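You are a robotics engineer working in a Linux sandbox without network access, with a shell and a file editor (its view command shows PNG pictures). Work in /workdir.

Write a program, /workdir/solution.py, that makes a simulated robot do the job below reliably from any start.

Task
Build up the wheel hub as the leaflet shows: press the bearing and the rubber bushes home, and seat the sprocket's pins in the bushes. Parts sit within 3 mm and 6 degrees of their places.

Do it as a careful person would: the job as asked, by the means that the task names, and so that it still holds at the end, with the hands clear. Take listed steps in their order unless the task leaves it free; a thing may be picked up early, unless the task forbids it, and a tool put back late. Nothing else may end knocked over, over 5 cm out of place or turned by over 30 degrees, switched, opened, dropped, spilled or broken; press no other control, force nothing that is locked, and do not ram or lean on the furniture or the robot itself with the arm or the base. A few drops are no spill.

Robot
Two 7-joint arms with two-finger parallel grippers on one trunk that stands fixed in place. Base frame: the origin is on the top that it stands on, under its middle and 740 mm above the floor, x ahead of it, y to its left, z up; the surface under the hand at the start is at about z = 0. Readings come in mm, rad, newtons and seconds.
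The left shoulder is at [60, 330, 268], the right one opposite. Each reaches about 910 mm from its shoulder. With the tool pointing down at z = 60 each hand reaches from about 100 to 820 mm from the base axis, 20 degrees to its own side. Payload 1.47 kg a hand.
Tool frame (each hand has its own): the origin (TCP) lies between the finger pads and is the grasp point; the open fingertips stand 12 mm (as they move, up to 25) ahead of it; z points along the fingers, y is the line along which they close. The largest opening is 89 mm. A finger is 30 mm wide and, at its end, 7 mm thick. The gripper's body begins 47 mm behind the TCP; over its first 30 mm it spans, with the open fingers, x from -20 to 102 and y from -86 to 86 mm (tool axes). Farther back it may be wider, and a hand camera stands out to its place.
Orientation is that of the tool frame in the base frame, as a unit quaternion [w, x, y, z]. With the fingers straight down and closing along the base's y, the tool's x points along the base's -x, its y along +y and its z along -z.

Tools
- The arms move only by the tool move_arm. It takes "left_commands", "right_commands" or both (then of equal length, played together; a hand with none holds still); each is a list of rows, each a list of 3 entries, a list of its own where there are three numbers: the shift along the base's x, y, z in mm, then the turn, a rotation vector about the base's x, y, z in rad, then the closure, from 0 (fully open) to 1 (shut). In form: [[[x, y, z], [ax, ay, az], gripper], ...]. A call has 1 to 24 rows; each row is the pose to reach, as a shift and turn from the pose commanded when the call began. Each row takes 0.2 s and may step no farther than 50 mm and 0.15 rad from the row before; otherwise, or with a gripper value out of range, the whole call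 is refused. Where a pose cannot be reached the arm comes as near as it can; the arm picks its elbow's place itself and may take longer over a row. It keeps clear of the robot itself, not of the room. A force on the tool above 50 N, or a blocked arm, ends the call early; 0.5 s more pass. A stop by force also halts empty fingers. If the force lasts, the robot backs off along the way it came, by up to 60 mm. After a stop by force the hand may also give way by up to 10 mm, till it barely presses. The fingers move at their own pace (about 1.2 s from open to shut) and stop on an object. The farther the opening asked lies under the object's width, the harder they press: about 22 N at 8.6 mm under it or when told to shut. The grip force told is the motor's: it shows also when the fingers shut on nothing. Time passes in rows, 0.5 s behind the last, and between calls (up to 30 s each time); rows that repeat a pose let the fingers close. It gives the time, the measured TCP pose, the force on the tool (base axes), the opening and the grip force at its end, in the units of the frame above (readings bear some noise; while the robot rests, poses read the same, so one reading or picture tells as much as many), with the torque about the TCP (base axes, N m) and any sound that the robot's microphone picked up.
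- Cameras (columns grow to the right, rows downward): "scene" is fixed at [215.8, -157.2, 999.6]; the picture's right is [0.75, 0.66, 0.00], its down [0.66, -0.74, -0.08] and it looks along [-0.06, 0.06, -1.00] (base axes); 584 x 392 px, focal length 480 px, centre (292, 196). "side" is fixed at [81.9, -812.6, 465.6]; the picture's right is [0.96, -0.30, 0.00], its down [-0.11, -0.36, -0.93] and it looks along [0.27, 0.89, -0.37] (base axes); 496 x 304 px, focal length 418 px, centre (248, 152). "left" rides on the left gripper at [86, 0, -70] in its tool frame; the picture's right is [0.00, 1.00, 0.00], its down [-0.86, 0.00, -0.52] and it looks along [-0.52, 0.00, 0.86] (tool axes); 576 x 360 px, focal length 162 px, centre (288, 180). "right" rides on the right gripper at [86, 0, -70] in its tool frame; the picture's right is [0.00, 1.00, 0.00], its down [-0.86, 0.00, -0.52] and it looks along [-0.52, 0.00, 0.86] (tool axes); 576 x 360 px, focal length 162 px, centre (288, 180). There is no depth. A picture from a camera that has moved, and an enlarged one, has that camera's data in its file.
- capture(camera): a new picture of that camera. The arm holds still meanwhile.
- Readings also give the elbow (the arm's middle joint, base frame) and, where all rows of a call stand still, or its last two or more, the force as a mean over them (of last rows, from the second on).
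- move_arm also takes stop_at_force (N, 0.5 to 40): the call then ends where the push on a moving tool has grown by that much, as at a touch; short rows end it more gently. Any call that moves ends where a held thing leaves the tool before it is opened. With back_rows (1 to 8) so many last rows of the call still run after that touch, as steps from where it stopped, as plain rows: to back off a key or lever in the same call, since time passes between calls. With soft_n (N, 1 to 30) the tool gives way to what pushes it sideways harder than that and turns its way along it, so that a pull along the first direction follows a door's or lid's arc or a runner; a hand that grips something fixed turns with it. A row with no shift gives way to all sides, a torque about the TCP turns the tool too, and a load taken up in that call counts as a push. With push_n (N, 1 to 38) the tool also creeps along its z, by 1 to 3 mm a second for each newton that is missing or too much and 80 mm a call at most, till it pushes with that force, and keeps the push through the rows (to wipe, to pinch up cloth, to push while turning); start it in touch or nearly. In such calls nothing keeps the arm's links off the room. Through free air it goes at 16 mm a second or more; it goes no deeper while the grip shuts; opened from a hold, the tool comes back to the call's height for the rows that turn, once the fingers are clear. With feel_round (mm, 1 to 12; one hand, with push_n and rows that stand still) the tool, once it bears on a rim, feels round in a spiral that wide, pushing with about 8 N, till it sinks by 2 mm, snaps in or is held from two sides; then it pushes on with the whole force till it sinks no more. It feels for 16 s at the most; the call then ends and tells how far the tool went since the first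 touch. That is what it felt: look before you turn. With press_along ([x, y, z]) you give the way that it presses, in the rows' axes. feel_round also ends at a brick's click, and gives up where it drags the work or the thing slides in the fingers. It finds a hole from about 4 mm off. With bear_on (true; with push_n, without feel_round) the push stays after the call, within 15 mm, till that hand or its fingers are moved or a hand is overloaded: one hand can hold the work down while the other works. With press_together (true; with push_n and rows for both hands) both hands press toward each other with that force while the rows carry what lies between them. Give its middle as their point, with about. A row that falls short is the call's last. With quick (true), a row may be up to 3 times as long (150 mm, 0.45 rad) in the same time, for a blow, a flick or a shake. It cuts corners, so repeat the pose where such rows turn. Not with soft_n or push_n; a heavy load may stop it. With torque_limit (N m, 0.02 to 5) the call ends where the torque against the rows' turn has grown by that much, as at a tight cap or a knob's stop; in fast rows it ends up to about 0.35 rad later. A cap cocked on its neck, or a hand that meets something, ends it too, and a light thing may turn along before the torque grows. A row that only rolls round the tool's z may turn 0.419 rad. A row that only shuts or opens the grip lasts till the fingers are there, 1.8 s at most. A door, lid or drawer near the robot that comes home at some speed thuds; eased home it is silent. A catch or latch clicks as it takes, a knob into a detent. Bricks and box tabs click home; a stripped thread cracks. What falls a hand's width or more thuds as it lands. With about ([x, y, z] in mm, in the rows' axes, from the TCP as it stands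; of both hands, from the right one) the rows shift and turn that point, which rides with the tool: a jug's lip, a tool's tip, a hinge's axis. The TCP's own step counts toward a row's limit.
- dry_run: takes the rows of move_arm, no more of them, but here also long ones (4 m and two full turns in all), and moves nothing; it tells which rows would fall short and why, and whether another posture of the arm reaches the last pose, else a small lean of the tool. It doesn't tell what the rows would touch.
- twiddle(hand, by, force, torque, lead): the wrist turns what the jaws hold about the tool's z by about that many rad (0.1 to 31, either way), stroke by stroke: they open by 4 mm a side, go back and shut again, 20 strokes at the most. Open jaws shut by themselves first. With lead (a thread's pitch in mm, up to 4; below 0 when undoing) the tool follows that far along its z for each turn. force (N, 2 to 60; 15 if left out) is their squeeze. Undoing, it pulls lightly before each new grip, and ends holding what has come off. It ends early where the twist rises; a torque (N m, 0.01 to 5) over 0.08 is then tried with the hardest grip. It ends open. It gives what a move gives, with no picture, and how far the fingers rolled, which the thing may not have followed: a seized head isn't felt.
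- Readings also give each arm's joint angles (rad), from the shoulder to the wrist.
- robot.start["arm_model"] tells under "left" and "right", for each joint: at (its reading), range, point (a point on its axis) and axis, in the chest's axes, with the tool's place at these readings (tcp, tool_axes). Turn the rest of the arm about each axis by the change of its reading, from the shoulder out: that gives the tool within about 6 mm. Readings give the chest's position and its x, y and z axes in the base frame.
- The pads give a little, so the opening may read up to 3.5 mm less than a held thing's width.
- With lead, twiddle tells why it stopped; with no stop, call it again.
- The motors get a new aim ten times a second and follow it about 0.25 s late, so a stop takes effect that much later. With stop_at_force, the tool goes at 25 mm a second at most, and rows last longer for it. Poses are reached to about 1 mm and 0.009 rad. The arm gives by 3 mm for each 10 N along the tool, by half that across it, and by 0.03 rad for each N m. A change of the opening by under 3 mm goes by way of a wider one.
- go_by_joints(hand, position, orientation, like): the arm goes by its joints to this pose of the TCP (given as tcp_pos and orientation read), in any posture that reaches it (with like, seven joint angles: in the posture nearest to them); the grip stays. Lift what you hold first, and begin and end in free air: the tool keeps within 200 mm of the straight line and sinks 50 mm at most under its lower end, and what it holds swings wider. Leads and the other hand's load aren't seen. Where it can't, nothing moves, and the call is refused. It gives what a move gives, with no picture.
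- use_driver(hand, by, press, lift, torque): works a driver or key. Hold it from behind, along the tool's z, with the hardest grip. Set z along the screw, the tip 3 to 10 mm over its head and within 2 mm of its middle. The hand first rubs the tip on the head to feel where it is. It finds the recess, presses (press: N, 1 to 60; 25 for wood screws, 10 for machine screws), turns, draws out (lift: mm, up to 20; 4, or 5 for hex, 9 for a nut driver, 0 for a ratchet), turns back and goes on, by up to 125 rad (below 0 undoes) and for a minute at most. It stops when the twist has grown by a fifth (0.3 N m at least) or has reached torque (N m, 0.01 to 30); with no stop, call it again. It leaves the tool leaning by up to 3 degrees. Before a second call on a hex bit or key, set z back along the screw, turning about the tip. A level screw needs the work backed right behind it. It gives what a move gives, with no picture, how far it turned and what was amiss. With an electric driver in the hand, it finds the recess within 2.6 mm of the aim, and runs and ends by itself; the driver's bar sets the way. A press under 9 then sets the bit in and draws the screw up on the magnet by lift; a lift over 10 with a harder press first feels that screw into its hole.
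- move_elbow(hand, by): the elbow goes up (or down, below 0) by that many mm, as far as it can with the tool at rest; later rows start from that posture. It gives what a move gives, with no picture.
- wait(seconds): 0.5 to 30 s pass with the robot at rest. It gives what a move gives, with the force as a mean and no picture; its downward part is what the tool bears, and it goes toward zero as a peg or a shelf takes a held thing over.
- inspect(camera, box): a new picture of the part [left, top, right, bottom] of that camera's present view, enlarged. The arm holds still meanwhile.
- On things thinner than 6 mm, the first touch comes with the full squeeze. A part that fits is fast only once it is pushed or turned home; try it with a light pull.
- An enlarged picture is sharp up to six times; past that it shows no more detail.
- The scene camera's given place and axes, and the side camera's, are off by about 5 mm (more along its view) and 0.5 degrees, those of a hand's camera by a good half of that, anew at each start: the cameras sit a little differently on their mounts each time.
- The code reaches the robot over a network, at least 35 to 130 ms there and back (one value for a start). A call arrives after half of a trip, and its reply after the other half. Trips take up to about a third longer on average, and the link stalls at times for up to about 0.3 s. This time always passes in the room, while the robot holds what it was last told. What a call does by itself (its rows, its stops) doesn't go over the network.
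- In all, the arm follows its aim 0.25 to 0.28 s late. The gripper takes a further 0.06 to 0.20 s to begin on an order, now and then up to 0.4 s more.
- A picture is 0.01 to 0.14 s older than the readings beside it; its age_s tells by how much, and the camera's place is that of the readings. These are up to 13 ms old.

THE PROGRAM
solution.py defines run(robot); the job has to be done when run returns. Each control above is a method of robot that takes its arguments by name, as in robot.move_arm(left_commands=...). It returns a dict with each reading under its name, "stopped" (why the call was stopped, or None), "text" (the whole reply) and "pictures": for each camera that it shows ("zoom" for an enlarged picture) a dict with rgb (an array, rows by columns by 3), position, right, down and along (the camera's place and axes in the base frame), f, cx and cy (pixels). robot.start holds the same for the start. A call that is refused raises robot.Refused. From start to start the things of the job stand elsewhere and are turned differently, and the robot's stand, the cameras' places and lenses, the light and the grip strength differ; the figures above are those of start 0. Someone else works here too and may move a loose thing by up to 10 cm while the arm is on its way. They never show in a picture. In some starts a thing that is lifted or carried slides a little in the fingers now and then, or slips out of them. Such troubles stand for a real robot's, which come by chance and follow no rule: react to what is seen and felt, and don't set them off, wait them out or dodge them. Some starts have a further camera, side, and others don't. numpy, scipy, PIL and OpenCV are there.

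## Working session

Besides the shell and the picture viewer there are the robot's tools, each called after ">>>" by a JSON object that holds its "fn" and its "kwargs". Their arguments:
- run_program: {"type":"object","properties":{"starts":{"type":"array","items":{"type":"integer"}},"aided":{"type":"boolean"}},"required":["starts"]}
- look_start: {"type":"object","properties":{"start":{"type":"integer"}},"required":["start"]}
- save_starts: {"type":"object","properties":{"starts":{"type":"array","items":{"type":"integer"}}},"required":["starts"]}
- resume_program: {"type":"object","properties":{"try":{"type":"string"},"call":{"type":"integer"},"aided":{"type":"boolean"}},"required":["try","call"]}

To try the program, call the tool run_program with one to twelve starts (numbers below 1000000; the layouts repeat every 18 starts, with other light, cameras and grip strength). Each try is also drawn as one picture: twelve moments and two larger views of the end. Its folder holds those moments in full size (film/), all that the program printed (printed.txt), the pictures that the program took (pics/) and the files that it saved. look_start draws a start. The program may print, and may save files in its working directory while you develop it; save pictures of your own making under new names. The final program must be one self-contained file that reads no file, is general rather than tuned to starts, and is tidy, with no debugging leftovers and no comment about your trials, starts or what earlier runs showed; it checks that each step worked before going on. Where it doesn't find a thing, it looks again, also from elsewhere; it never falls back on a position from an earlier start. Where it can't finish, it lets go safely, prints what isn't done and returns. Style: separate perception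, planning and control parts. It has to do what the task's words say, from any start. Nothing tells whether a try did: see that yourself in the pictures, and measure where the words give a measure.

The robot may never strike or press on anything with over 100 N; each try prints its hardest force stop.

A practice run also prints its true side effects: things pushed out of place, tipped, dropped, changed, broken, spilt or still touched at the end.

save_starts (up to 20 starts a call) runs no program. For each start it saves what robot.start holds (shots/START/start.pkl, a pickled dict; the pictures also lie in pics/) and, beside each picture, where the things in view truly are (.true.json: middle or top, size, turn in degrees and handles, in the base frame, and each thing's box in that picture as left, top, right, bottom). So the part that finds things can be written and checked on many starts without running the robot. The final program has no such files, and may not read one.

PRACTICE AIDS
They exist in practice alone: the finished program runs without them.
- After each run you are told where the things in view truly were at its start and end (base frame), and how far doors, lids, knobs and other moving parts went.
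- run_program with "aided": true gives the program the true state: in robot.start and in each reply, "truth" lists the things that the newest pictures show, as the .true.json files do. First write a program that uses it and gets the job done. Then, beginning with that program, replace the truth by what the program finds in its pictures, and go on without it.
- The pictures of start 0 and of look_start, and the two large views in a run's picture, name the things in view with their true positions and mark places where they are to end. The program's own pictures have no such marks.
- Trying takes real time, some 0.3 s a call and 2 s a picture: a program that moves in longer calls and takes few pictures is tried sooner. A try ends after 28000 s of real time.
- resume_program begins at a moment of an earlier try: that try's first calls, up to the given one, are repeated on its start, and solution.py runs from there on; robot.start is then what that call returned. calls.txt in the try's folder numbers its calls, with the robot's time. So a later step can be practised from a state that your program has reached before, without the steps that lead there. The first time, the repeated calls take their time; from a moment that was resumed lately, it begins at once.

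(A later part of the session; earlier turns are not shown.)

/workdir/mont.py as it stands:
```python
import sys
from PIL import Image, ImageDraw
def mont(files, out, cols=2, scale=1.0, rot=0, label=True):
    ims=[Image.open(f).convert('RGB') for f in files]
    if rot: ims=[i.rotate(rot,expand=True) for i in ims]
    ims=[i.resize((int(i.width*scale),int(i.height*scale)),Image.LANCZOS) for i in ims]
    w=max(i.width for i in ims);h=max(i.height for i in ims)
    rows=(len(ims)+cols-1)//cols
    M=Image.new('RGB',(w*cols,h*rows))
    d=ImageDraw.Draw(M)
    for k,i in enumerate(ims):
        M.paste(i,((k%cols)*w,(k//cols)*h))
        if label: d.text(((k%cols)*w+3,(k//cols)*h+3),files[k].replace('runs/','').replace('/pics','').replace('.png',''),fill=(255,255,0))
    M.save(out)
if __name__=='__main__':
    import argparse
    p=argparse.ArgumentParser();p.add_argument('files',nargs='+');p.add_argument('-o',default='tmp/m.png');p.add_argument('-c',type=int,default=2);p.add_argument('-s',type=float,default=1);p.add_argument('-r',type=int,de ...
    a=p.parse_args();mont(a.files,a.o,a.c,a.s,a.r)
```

View /workdir/tmp/a.png

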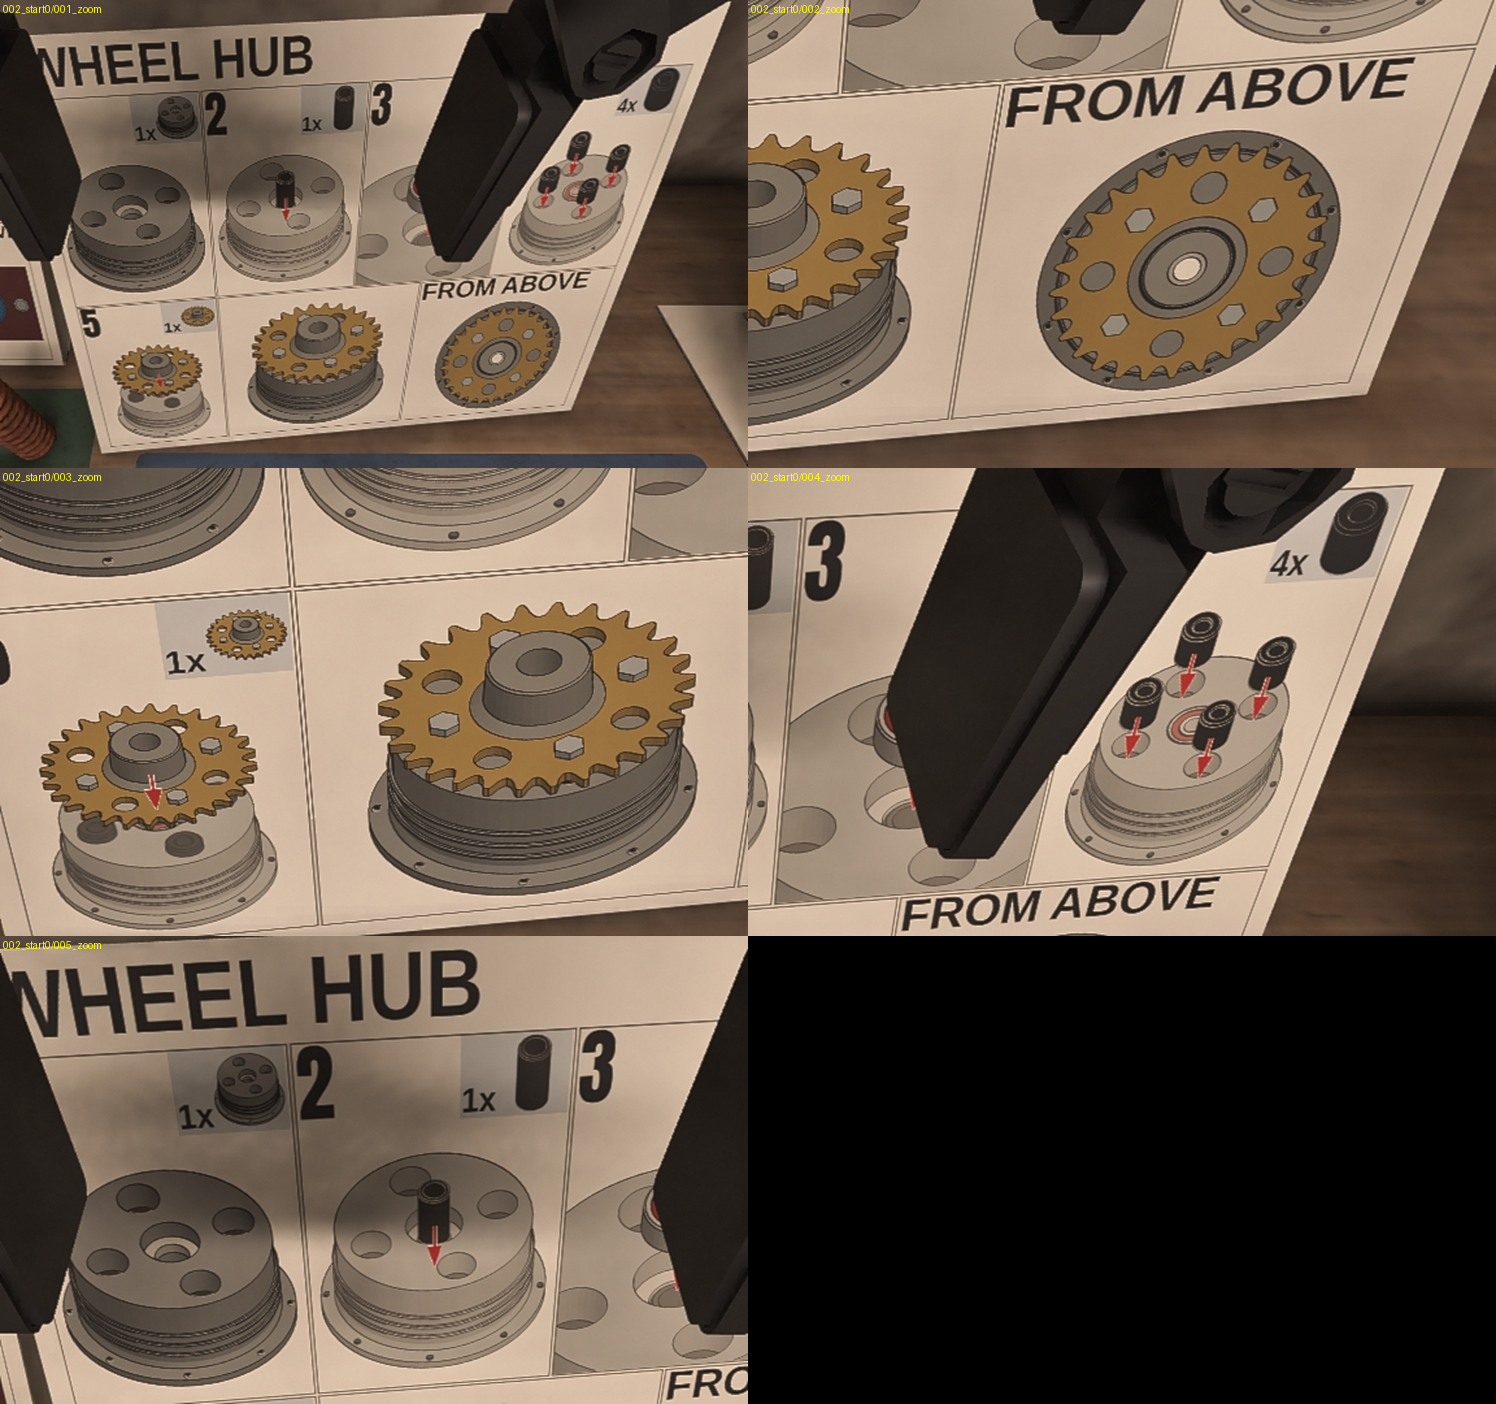

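View /workdir/tmp/b.png

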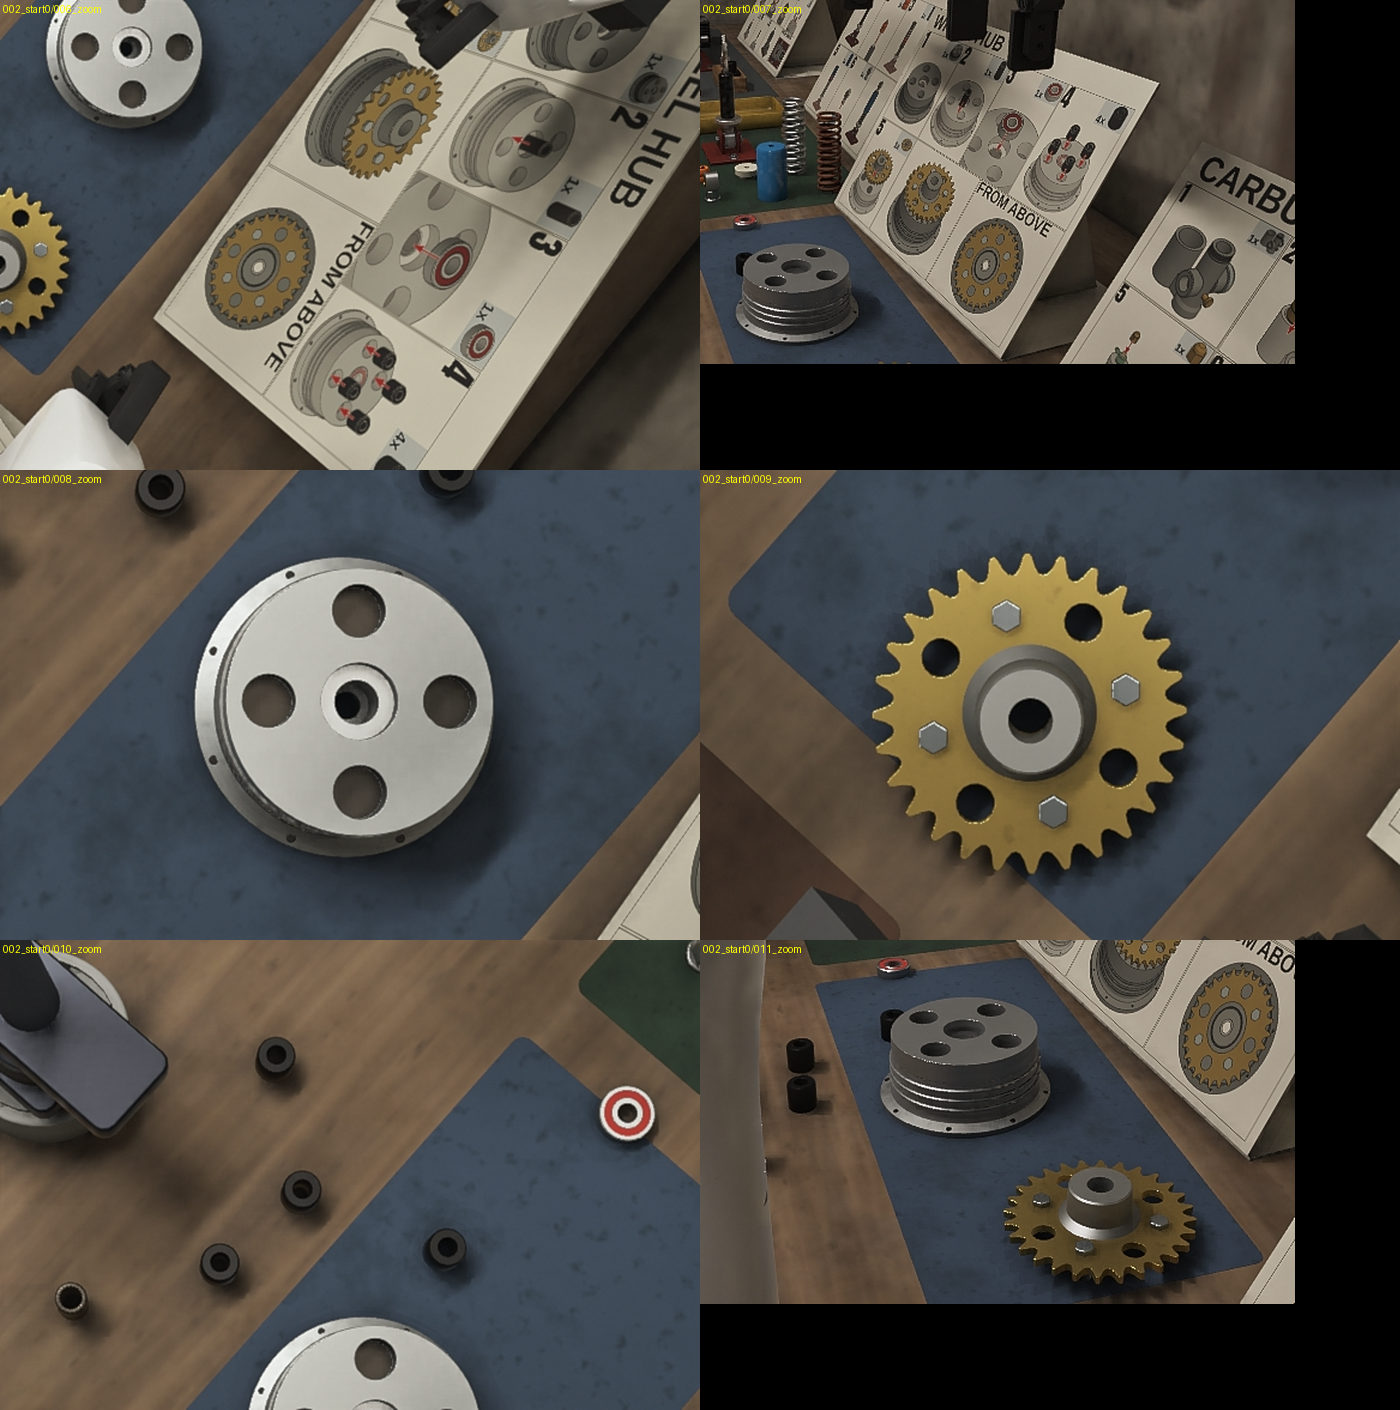

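```bash
cd /workdir; python3 mont.py $(for i in 0 1 2 3 4 5 6 7 8; do echo shots/$i/pics/000_scene.png; done) -c 3 -o tmp/a.png;  python3 mont.py $(for i in 9 10 11 12 13 14 15 16 17; do echo shots/$i/pics/000_scene.png; done) -c 3 -o tmp/b.png
python3 - <<'EOF'
import pickle, json, numpy as np
for i in range(18):
    s=pickle.load(open(f'shots/{i}/start.pkl','rb'))
    th={}
    for c in s['pictures']:
        for t in json.load(open(f'shots/{i}/pics/000_{c}.true.json'))['things']:
            th[(t['name'],tuple(t['centre']))]=t
    print(i, list(s['pictures']), 'L',s['left_tcp_pos'],'R',s['right_tcp_pos'],'chest',s['chest position'], 'scene',s['pictures']['scene']['position'],s['pictures']['scene']['f'],s['pictures']['left']['f'])
    print('   ', '; '.join(f"{k[0].split()[-1]} {[int(v) for v in k[1]]} {int(t['yaw'])}" for k,t in sorted(th.items()) if k[0] in('wheel hub','spacer tube','sprocket','wheel bearing','rubber bush','wheel hub leaflet')))
    if i<3: print({k[0]:t['size'] for k,t in th.items()})
EOF
```

```text
0 ['scene', 'right', 'left', 'side'] L [378.0, 102.2, 317.2] R [368.7, -279.6, 342.8] chest [-0.0, 0.0, 268.1] scene [ 215.8 -157.2  999.6] 479.6 161.9
    bush [101, 85, 11] -36; bush [155, -25, 11] 102; bush [162, 37, 11] 110; bush [245, 66, 11] 102; tube [108, -96, 17] -124; sprocket [313, -244, 21] 10; bearing [271, 196, 5] 150; hub [279, -41, 28] 176; leaflet [519, 25, 133] -84
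{'wheel hub': [132.0, 132.0, 56.0], 'spacer tube': [18.0, 18.0, 34.0], 'sprocket': [119.0, 119.0, 42.0], 'wheel bearing': [32.0, 32.0, 10.0], 'rubber bush': [22.0, 22.0, 22.0], 'wheel hub leaflet': [420.0, 193.0, 265.0], 'rusty spring': [36.0, 34.0, 118.0], 'blue shroud': [44.0, 44.0, 78.0], 'new spring': [36.0, 34.0, 118.0], 'carburettor leaflet': [420.0, 193.0, 265.0], 'top eye': [27.0, 23.0, 42.0], 'brass float': [28.0, 28.0, 36.0], 'spring guide': [36.0, 36.0, 17.0]}
1 ['scene', 'right', 'left', 'side'] L [383.2, 80.9, 328.2] R [407.3, -219.4, 302.4] chest [-0.2, -0.1, 268.1] scene [  56.4  -80.5 1011.9] 494.6 161.9
    bush [113, 64, 11] 150; bush [316, 36, 11] 123; bush [388, 98, 11] -42; bush [400, 32, 11] -41; tube [329, -105, 17] -128; sprocket [283, -230, 21] 26; bearing [182, 162, 5] -153; hub [217, -44, 28] 0; leaflet [567, 14, 133] -84
{'wheel hub': [132.0, 132.0, 56.0], 'spacer tube': [18.0, 18.0, 34.0], 'sprocket': [119.0, 119.0, 42.0], 'wheel bearing': [32.0, 32.0, 10.0], 'rubber bush': [22.0, 22.0, 22.0], 'wheel hub leaflet': [420.0, 193.0, 265.0], 'rusty spring': [36.0, 34.0, 118.0], 'blue shroud': [44.0, 44.0, 78.0], 'brass float': [28.0, 28.0, 36.0], 'carburettor leaflet': [420.0, 193.0, 265.0], 'new spring': [36.0, 34.0, 118.0], 'top eye': [27.0, 23.0, 42.0], 'float chamber lid': [42.0, 42.0, 34.0]}
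2 ['scene', 'right', 'left', 'side'] L [370.0, 128.2, 350.6] R [423.4, -186.9, 288.8] chest [-0.0, -0.2, 267.9] scene [-100.3 -105.4  935. ] 399.9 161.9
    bush [235, 145, 11] 73; bush [238, 82, 11] -75; bush [246, 240, 11] 87; bush [297, 68, 11] -31; tube [107, 179, 17] 160; sprocket [198, -255, 21] 65; bearing [307, 121, 5] 61; hub [227, -54, 28] -115; leaflet [554, -24, 133] -92
{'wheel hub': [132.0, 132.0, 56.0], 'spacer tube': [18.0, 18.0, 34.0], 'sprocket': [119.0, 119.0, 42.0], 'wheel bearing': [32.0, 32.0, 10.0], 'rubber bush': [22.0, 22.0, 22.0], 'wheel hub leaflet': [420.0, 193.0, 265.0], 'rusty spring': [36.0, 34.0, 118.0], 'blue shroud': [44.0, 44.0, 78.0], 'new spring': [36.0, 34.0, 118.0], 'top eye': [27.0, 23.0, 42.0], 'brass float': [28.0, 28.0, 36.0], 'carburettor leaflet': [420.0, 193.0, 265.0], 'spring guide': [36.0, 36.0, 17.0]}
3 ['scene', 'right', 'left', 'side'] L [379.6, 96.3, 323.1] R [389.0, -250.7, 287.3] chest [0.2, 0.1, 268.0] scene [-166.7 -131.8 1365.7] 538.5 161.9
    bush [94, 233, 11] -139; bush [133, 80, 11] 66; bush [175, -48, 11] 63; bush [393, 147, 11] 98; tube [211, 57, 17] 176; sprocket [227, -279, 21] 125; bearing [262, 110, 5] 76; hub [304, -90, 28] -67; leaflet [566, -26, 133] -88
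4 ['scene', 'right', 'left', 'side'] L [414.7, 206.0, 316.4] R [361.7, -150.3, 343.2] chest [0.0, -0.1, 268.1] scene [ 283.1  -33.4 1006.6] 431.7 161.9
    bush [138, 160, 11] -96; bush [228, -147, 11] -45; bush [248, 206, 11] -110; bush [349, -4, 11] 26; tube [262, 156, 17] 92; sprocket [212, -285, 21] -81; bearing [192, 126, 5] 19; hub [221, -19, 28] 172; leaflet [552, 6, 133] -78
5 ['scene', 'right', 'left', 'side'] L [384.4, 73.5, 361.0] R [325.5, -217.6, 359.0] chest [-0.2, 0.1, 268.1] scene [  30.6  -24.  1017.4] 464.3 161.9
    bush [100, 21, 11] 24; bush [126, -143, 11] -60; bush [151, -25, 11] -3; bush [396, 218, 11] 125; tube [423, 165, 17] -90; sprocket [309, -203, 21] 75; bearing [149, -87, 5] -114; hub [307, 33, 28] 25; leaflet [534, -74, 133] -89
6 ['scene', 'right', 'left', 'side'] L [386.3, 64.6, 302.9] R [375.7, -269.8, 296.7] chest [-0.2, -0.1, 268.0] scene [-74.9  98.8 922.2] 469.8 161.9
    bush [130, -106, 11] 129; bush [197, 69, 11] 115; bush [263, 147, 11] -100; bush [286, 53, 11] -25; tube [137, 77, 17] -50; sprocket [223, -266, 21] 45; bearing [136, -48, 5] -4; hub [303, -66, 28] 78; leaflet [559, -45, 133] -82
7 ['scene', 'right', 'left', 'side'] L [380.4, 93.0, 335.5] R [473.4, -423.5, 287.4] chest [-0.2, 0.2, 268.1] scene [  20.3 -120.2 1049. ] 538.5 161.9
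    bush [82, 143, 11] 50; bush [168, 37, 11] -78; bush [184, -126, 11] -106; bush [285, -120, 11] 142; tube [79, 19, 17] 21; sprocket [242, -276, 21] 9; bearing [284, 184, 5] 126; hub [285, 25, 28] -19; leaflet [573, -63, 133] -88
8 ['scene', 'right', 'left', 'side'] L [377.0, 106.2, 336.3] R [390.0, -249.3, 304.9] chest [0.0, 0.3, 267.9] scene [-55.7 139.7 967.1] 415.2 161.9
    bush [172, 67, 11] 115; bush [216, 149, 11] -3; bush [326, -119, 11] 75; bush [379, 226, 11] 38; tube [269, 47, 17] -142; sprocket [239, -247, 21] -141; bearing [164, 177, 5] 160; hub [145, -62, 28] 23; leaflet [563, 5, 133] -104
9 ['scene', 'right', 'left', 'side'] L [387.2, 58.7, 283.1] R [381.6, -261.4, 348.7] chest [-0.1, -0.1, 268.0] scene [ -68.2 -136.1 1314.9] 538.5 161.9
    bush [86, 92, 11] 138; bush [332, -116, 11] -77; bush [345, -58, 11] 55; bush [377, 99, 11] 159; tube [139, 168, 17] 20; sprocket [200, -254, 21] -5; bearing [377, 33, 5] -174; hub [194, -9, 28] 175; leaflet [571, -58, 133] -77
10 ['scene', 'right', 'left', 'side'] L [457.2, -72.2, 236.6] R [421.3, -500.8, 261.1] chest [-0.0, 0.1, 267.9] scene [ 220.6 -103.  1058.1] 513.6 161.9
    bush [44, -159, 11] -91; bush [90, -112, 11] 180; bush [107, -188, 11] 120; bush [192, 99, 11] 4; tube [326, 24, 17] 88; sprocket [254, -347, 21] -173; bearing [3, -92, 5] -116; hub [232, -188, 28] -96; leaflet [456, -227, 133] -92
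11 ['scene', 'right', 'left', 'side'] L [384.2, 76.3, 327.9] R [361.6, -289.0, 323.7] chest [-0.0, 0.1, 268.0] scene [-158.3 -191.8 1002.7] 487.1 161.9
    bush [53, 85, 11] -64; bush [119, 62, 11] 145; bush [198, 112, 11] 73; bush [354, -153, 11] -166; tube [185, -14, 17] -12; sprocket [254, -208, 21] -100; bearing [288, 54, 5] -180; hub [275, -45, 28] -90; leaflet [550, 19, 133] -91
12 ['scene', 'right', 'left', 'side'] L [374.3, 115.3, 304.1] R [390.8, -248.1, 311.8] chest [-0.1, -0.1, 267.9] scene [-99.8 -15.5 966.7] 538.5 161.9
    bush [105, 12, 11] 49; bush [276, 176, 11] -2; bush [359, 17, 11] -88; bush [366, 138, 11] 89; tube [186, -170, 17] 123; sprocket [301, -218, 21] -38; bearing [143, -70, 5] 151; hub [264, -24, 28] -93; leaflet [530, -42, 133] -85
13 ['scene', 'right', 'left', 'side'] L [383.7, -77.4, 326.3] R [387.3, -414.8, 282.7] chest [0.2, 0.1, 268.2] scene [  52.9    2.9 1036.2] 528.5 161.9
    bush [20, -88, 11] 26; bush [136, 42, 11] -82; bush [265, 54, 11] -153; bush [368, -138, 11] -15; tube [204, -4, 17] 52; sprocket [261, -387, 21] 159; bearing [357, 75, 5] 113; hub [244, -161, 28] -96; leaflet [568, -152, 133] -91
14 ['scene', 'right', 'left', 'side'] L [451.0, 103.9, 258.7] R [392.6, -245.3, 316.6] chest [0.0, 0.1, 268.0] scene [-24.4  35.8 962. ] 382.0 161.9
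    bush [165, 94, 11] -124; bush [193, 178, 11] 75; bush [301, 36, 11] 121; bush [355, -165, 11] -21; tube [86, 41, 17] -101; sprocket [228, -228, 21] 44; bearing [354, -40, 5] -156; hub [188, -21, 28] -87; leaflet [553, -44, 133] -92
15 ['scene', 'right', 'left', 'side'] L [358.9, 156.7, 325.2] R [354.5, -166.6, 332.5] chest [0.0, -0.0, 268.1] scene [-108.6  -58.2 1366.8] 538.5 161.9
    bush [84, 169, 11] 47; bush [222, 104, 11] -134; bush [281, 120, 11] 16; bush [353, -127, 11] 148; tube [302, 199, 17] 160; sprocket [213, -222, 21] -145; bearing [342, 145, 5] -76; hub [266, -20, 28] -92; leaflet [551, -17, 133] -98
16 ['scene', 'right', 'left', 'side'] L [389.5, 41.4, 332.8] R [419.0, -331.0, 262.1] chest [0.3, 0.1, 268.0] scene [  44.9   98.7 1016. ] 538.5 161.9
    bush [133, -112, 11] 35; bush [215, 83, 11] 136; bush [229, 224, 11] 74; bush [337, 81, 11] -25; tube [419, 219, 17] -63; sprocket [210, -274, 21] -11; bearing [323, -194, 5] 154; hub [279, -53, 28] -176; leaflet [550, -29, 133] -93
17 ['scene', 'right', 'left', 'side'] L [465.4, 447.6, 331.5] R [527.5, -82.4, 359.2] chest [-0.1, 0.0, 268.2] scene [ -25.6  -87.1 1042.3] 356.4 161.9
    bush [195, 257, 11] -63; bush [196, 173, 11] 163; bush [343, -67, 11] -61; bush [355, 234, 11] 70; tube [406, 195, 17] -91; sprocket [255, -213, 21] 50; bearing [30, 132, 5] -32; hub [299, 55, 28] -24; leaflet [565, 15, 133] -95
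```

View /workdir/tmp/a.png

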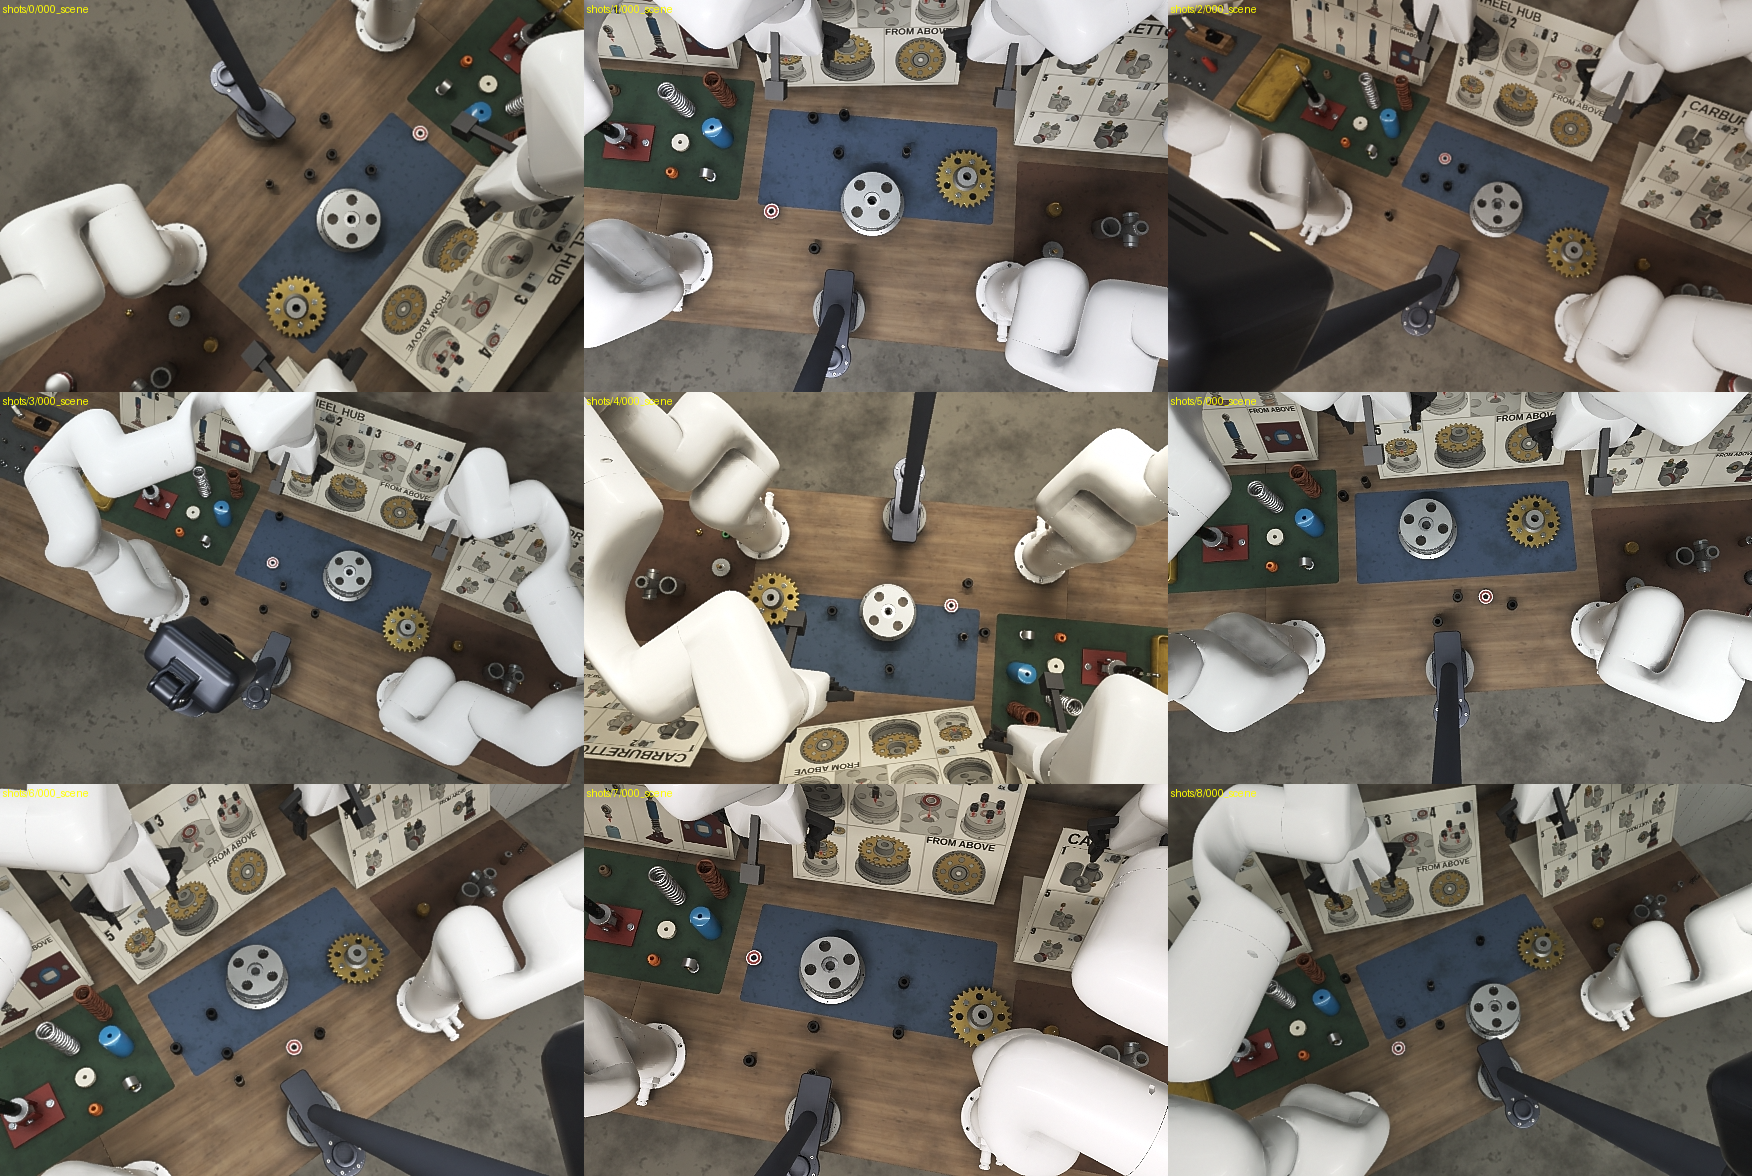

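View /workdir/tmp/b.png

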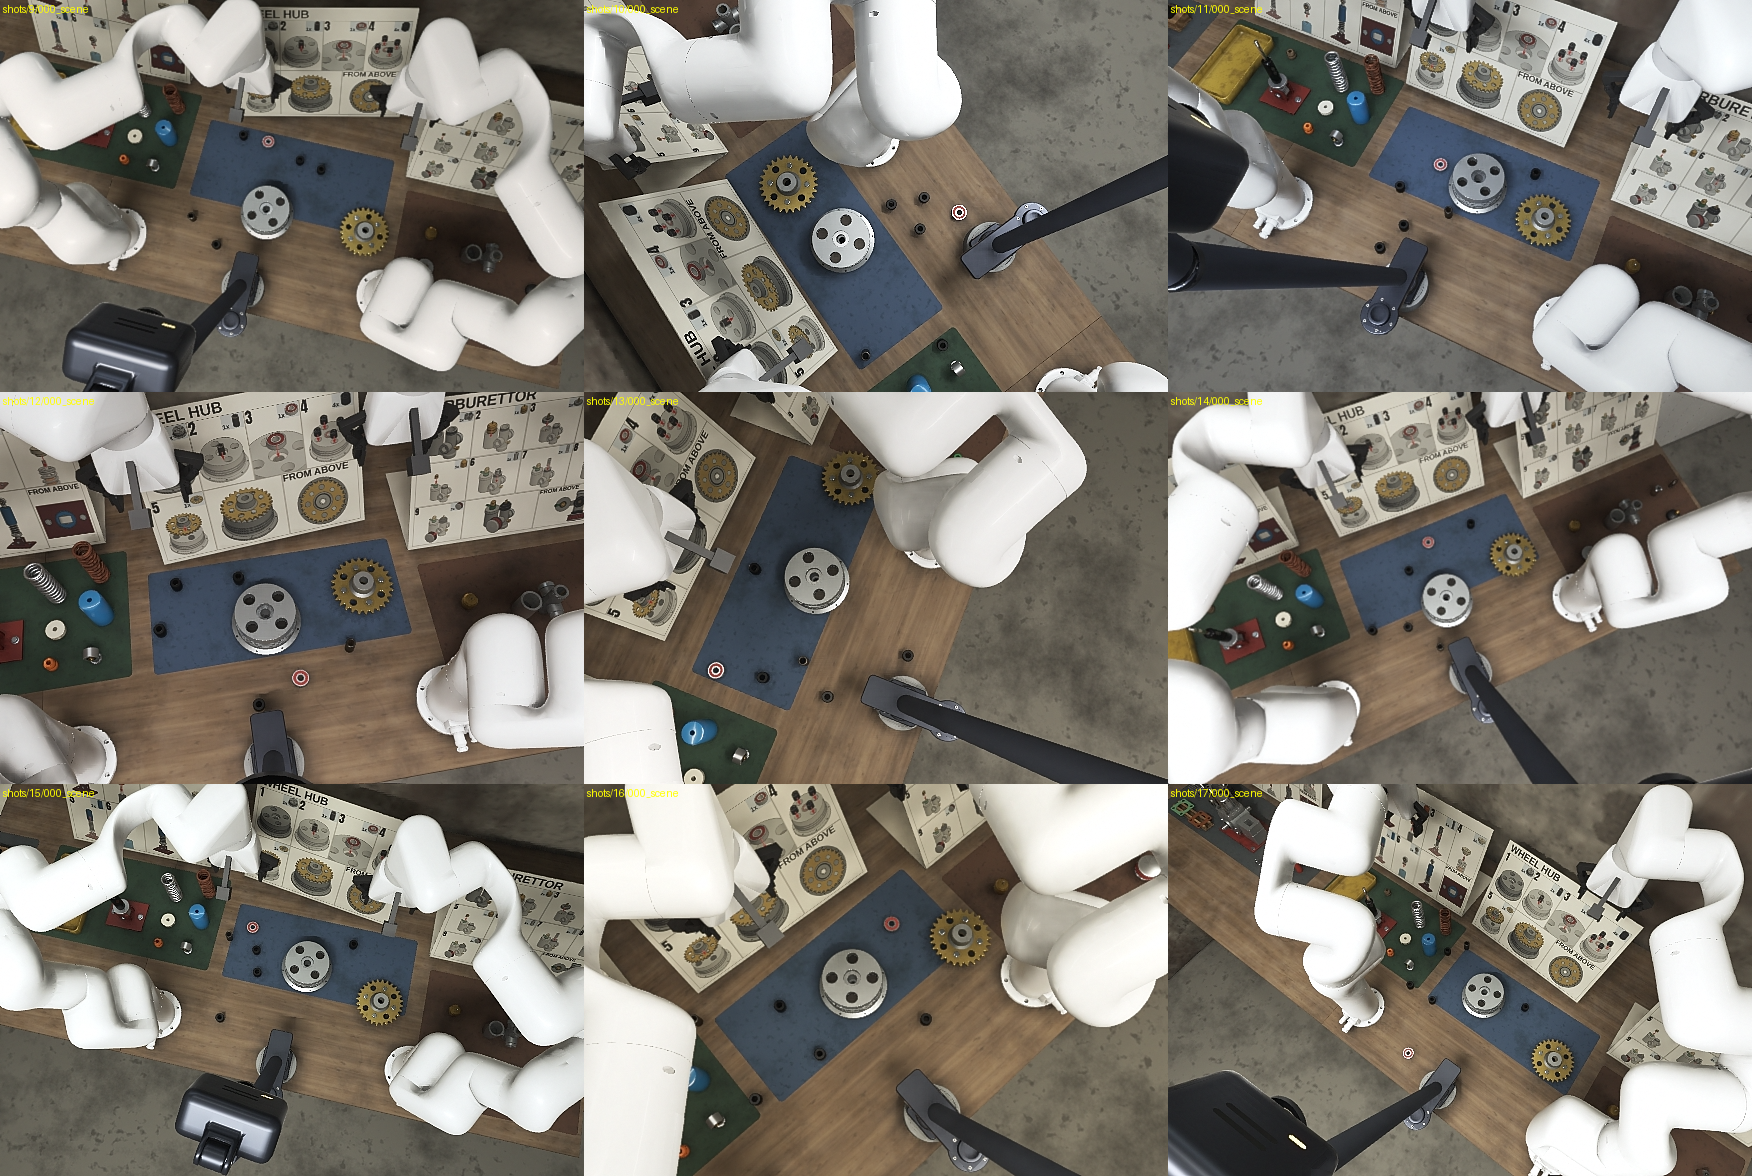

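```bash
cd /workdir; python3 mont.py $(for i in 1 2 3 4 5 6 7 8 9 10 11 12 13 14 15 16 17; do echo shots/$i/pics/000_side.png; done) -c 4 -s 0.9 -o tmp/a.png; python3 mont.py $(for i in 1 5 10 13 16 17; do echo shots/$i/pics/000_right.png shots/$i/pics/000_left.png; done) -c 4 -s 0.8 -o tmp/b.png
```

```text
(no output)
```

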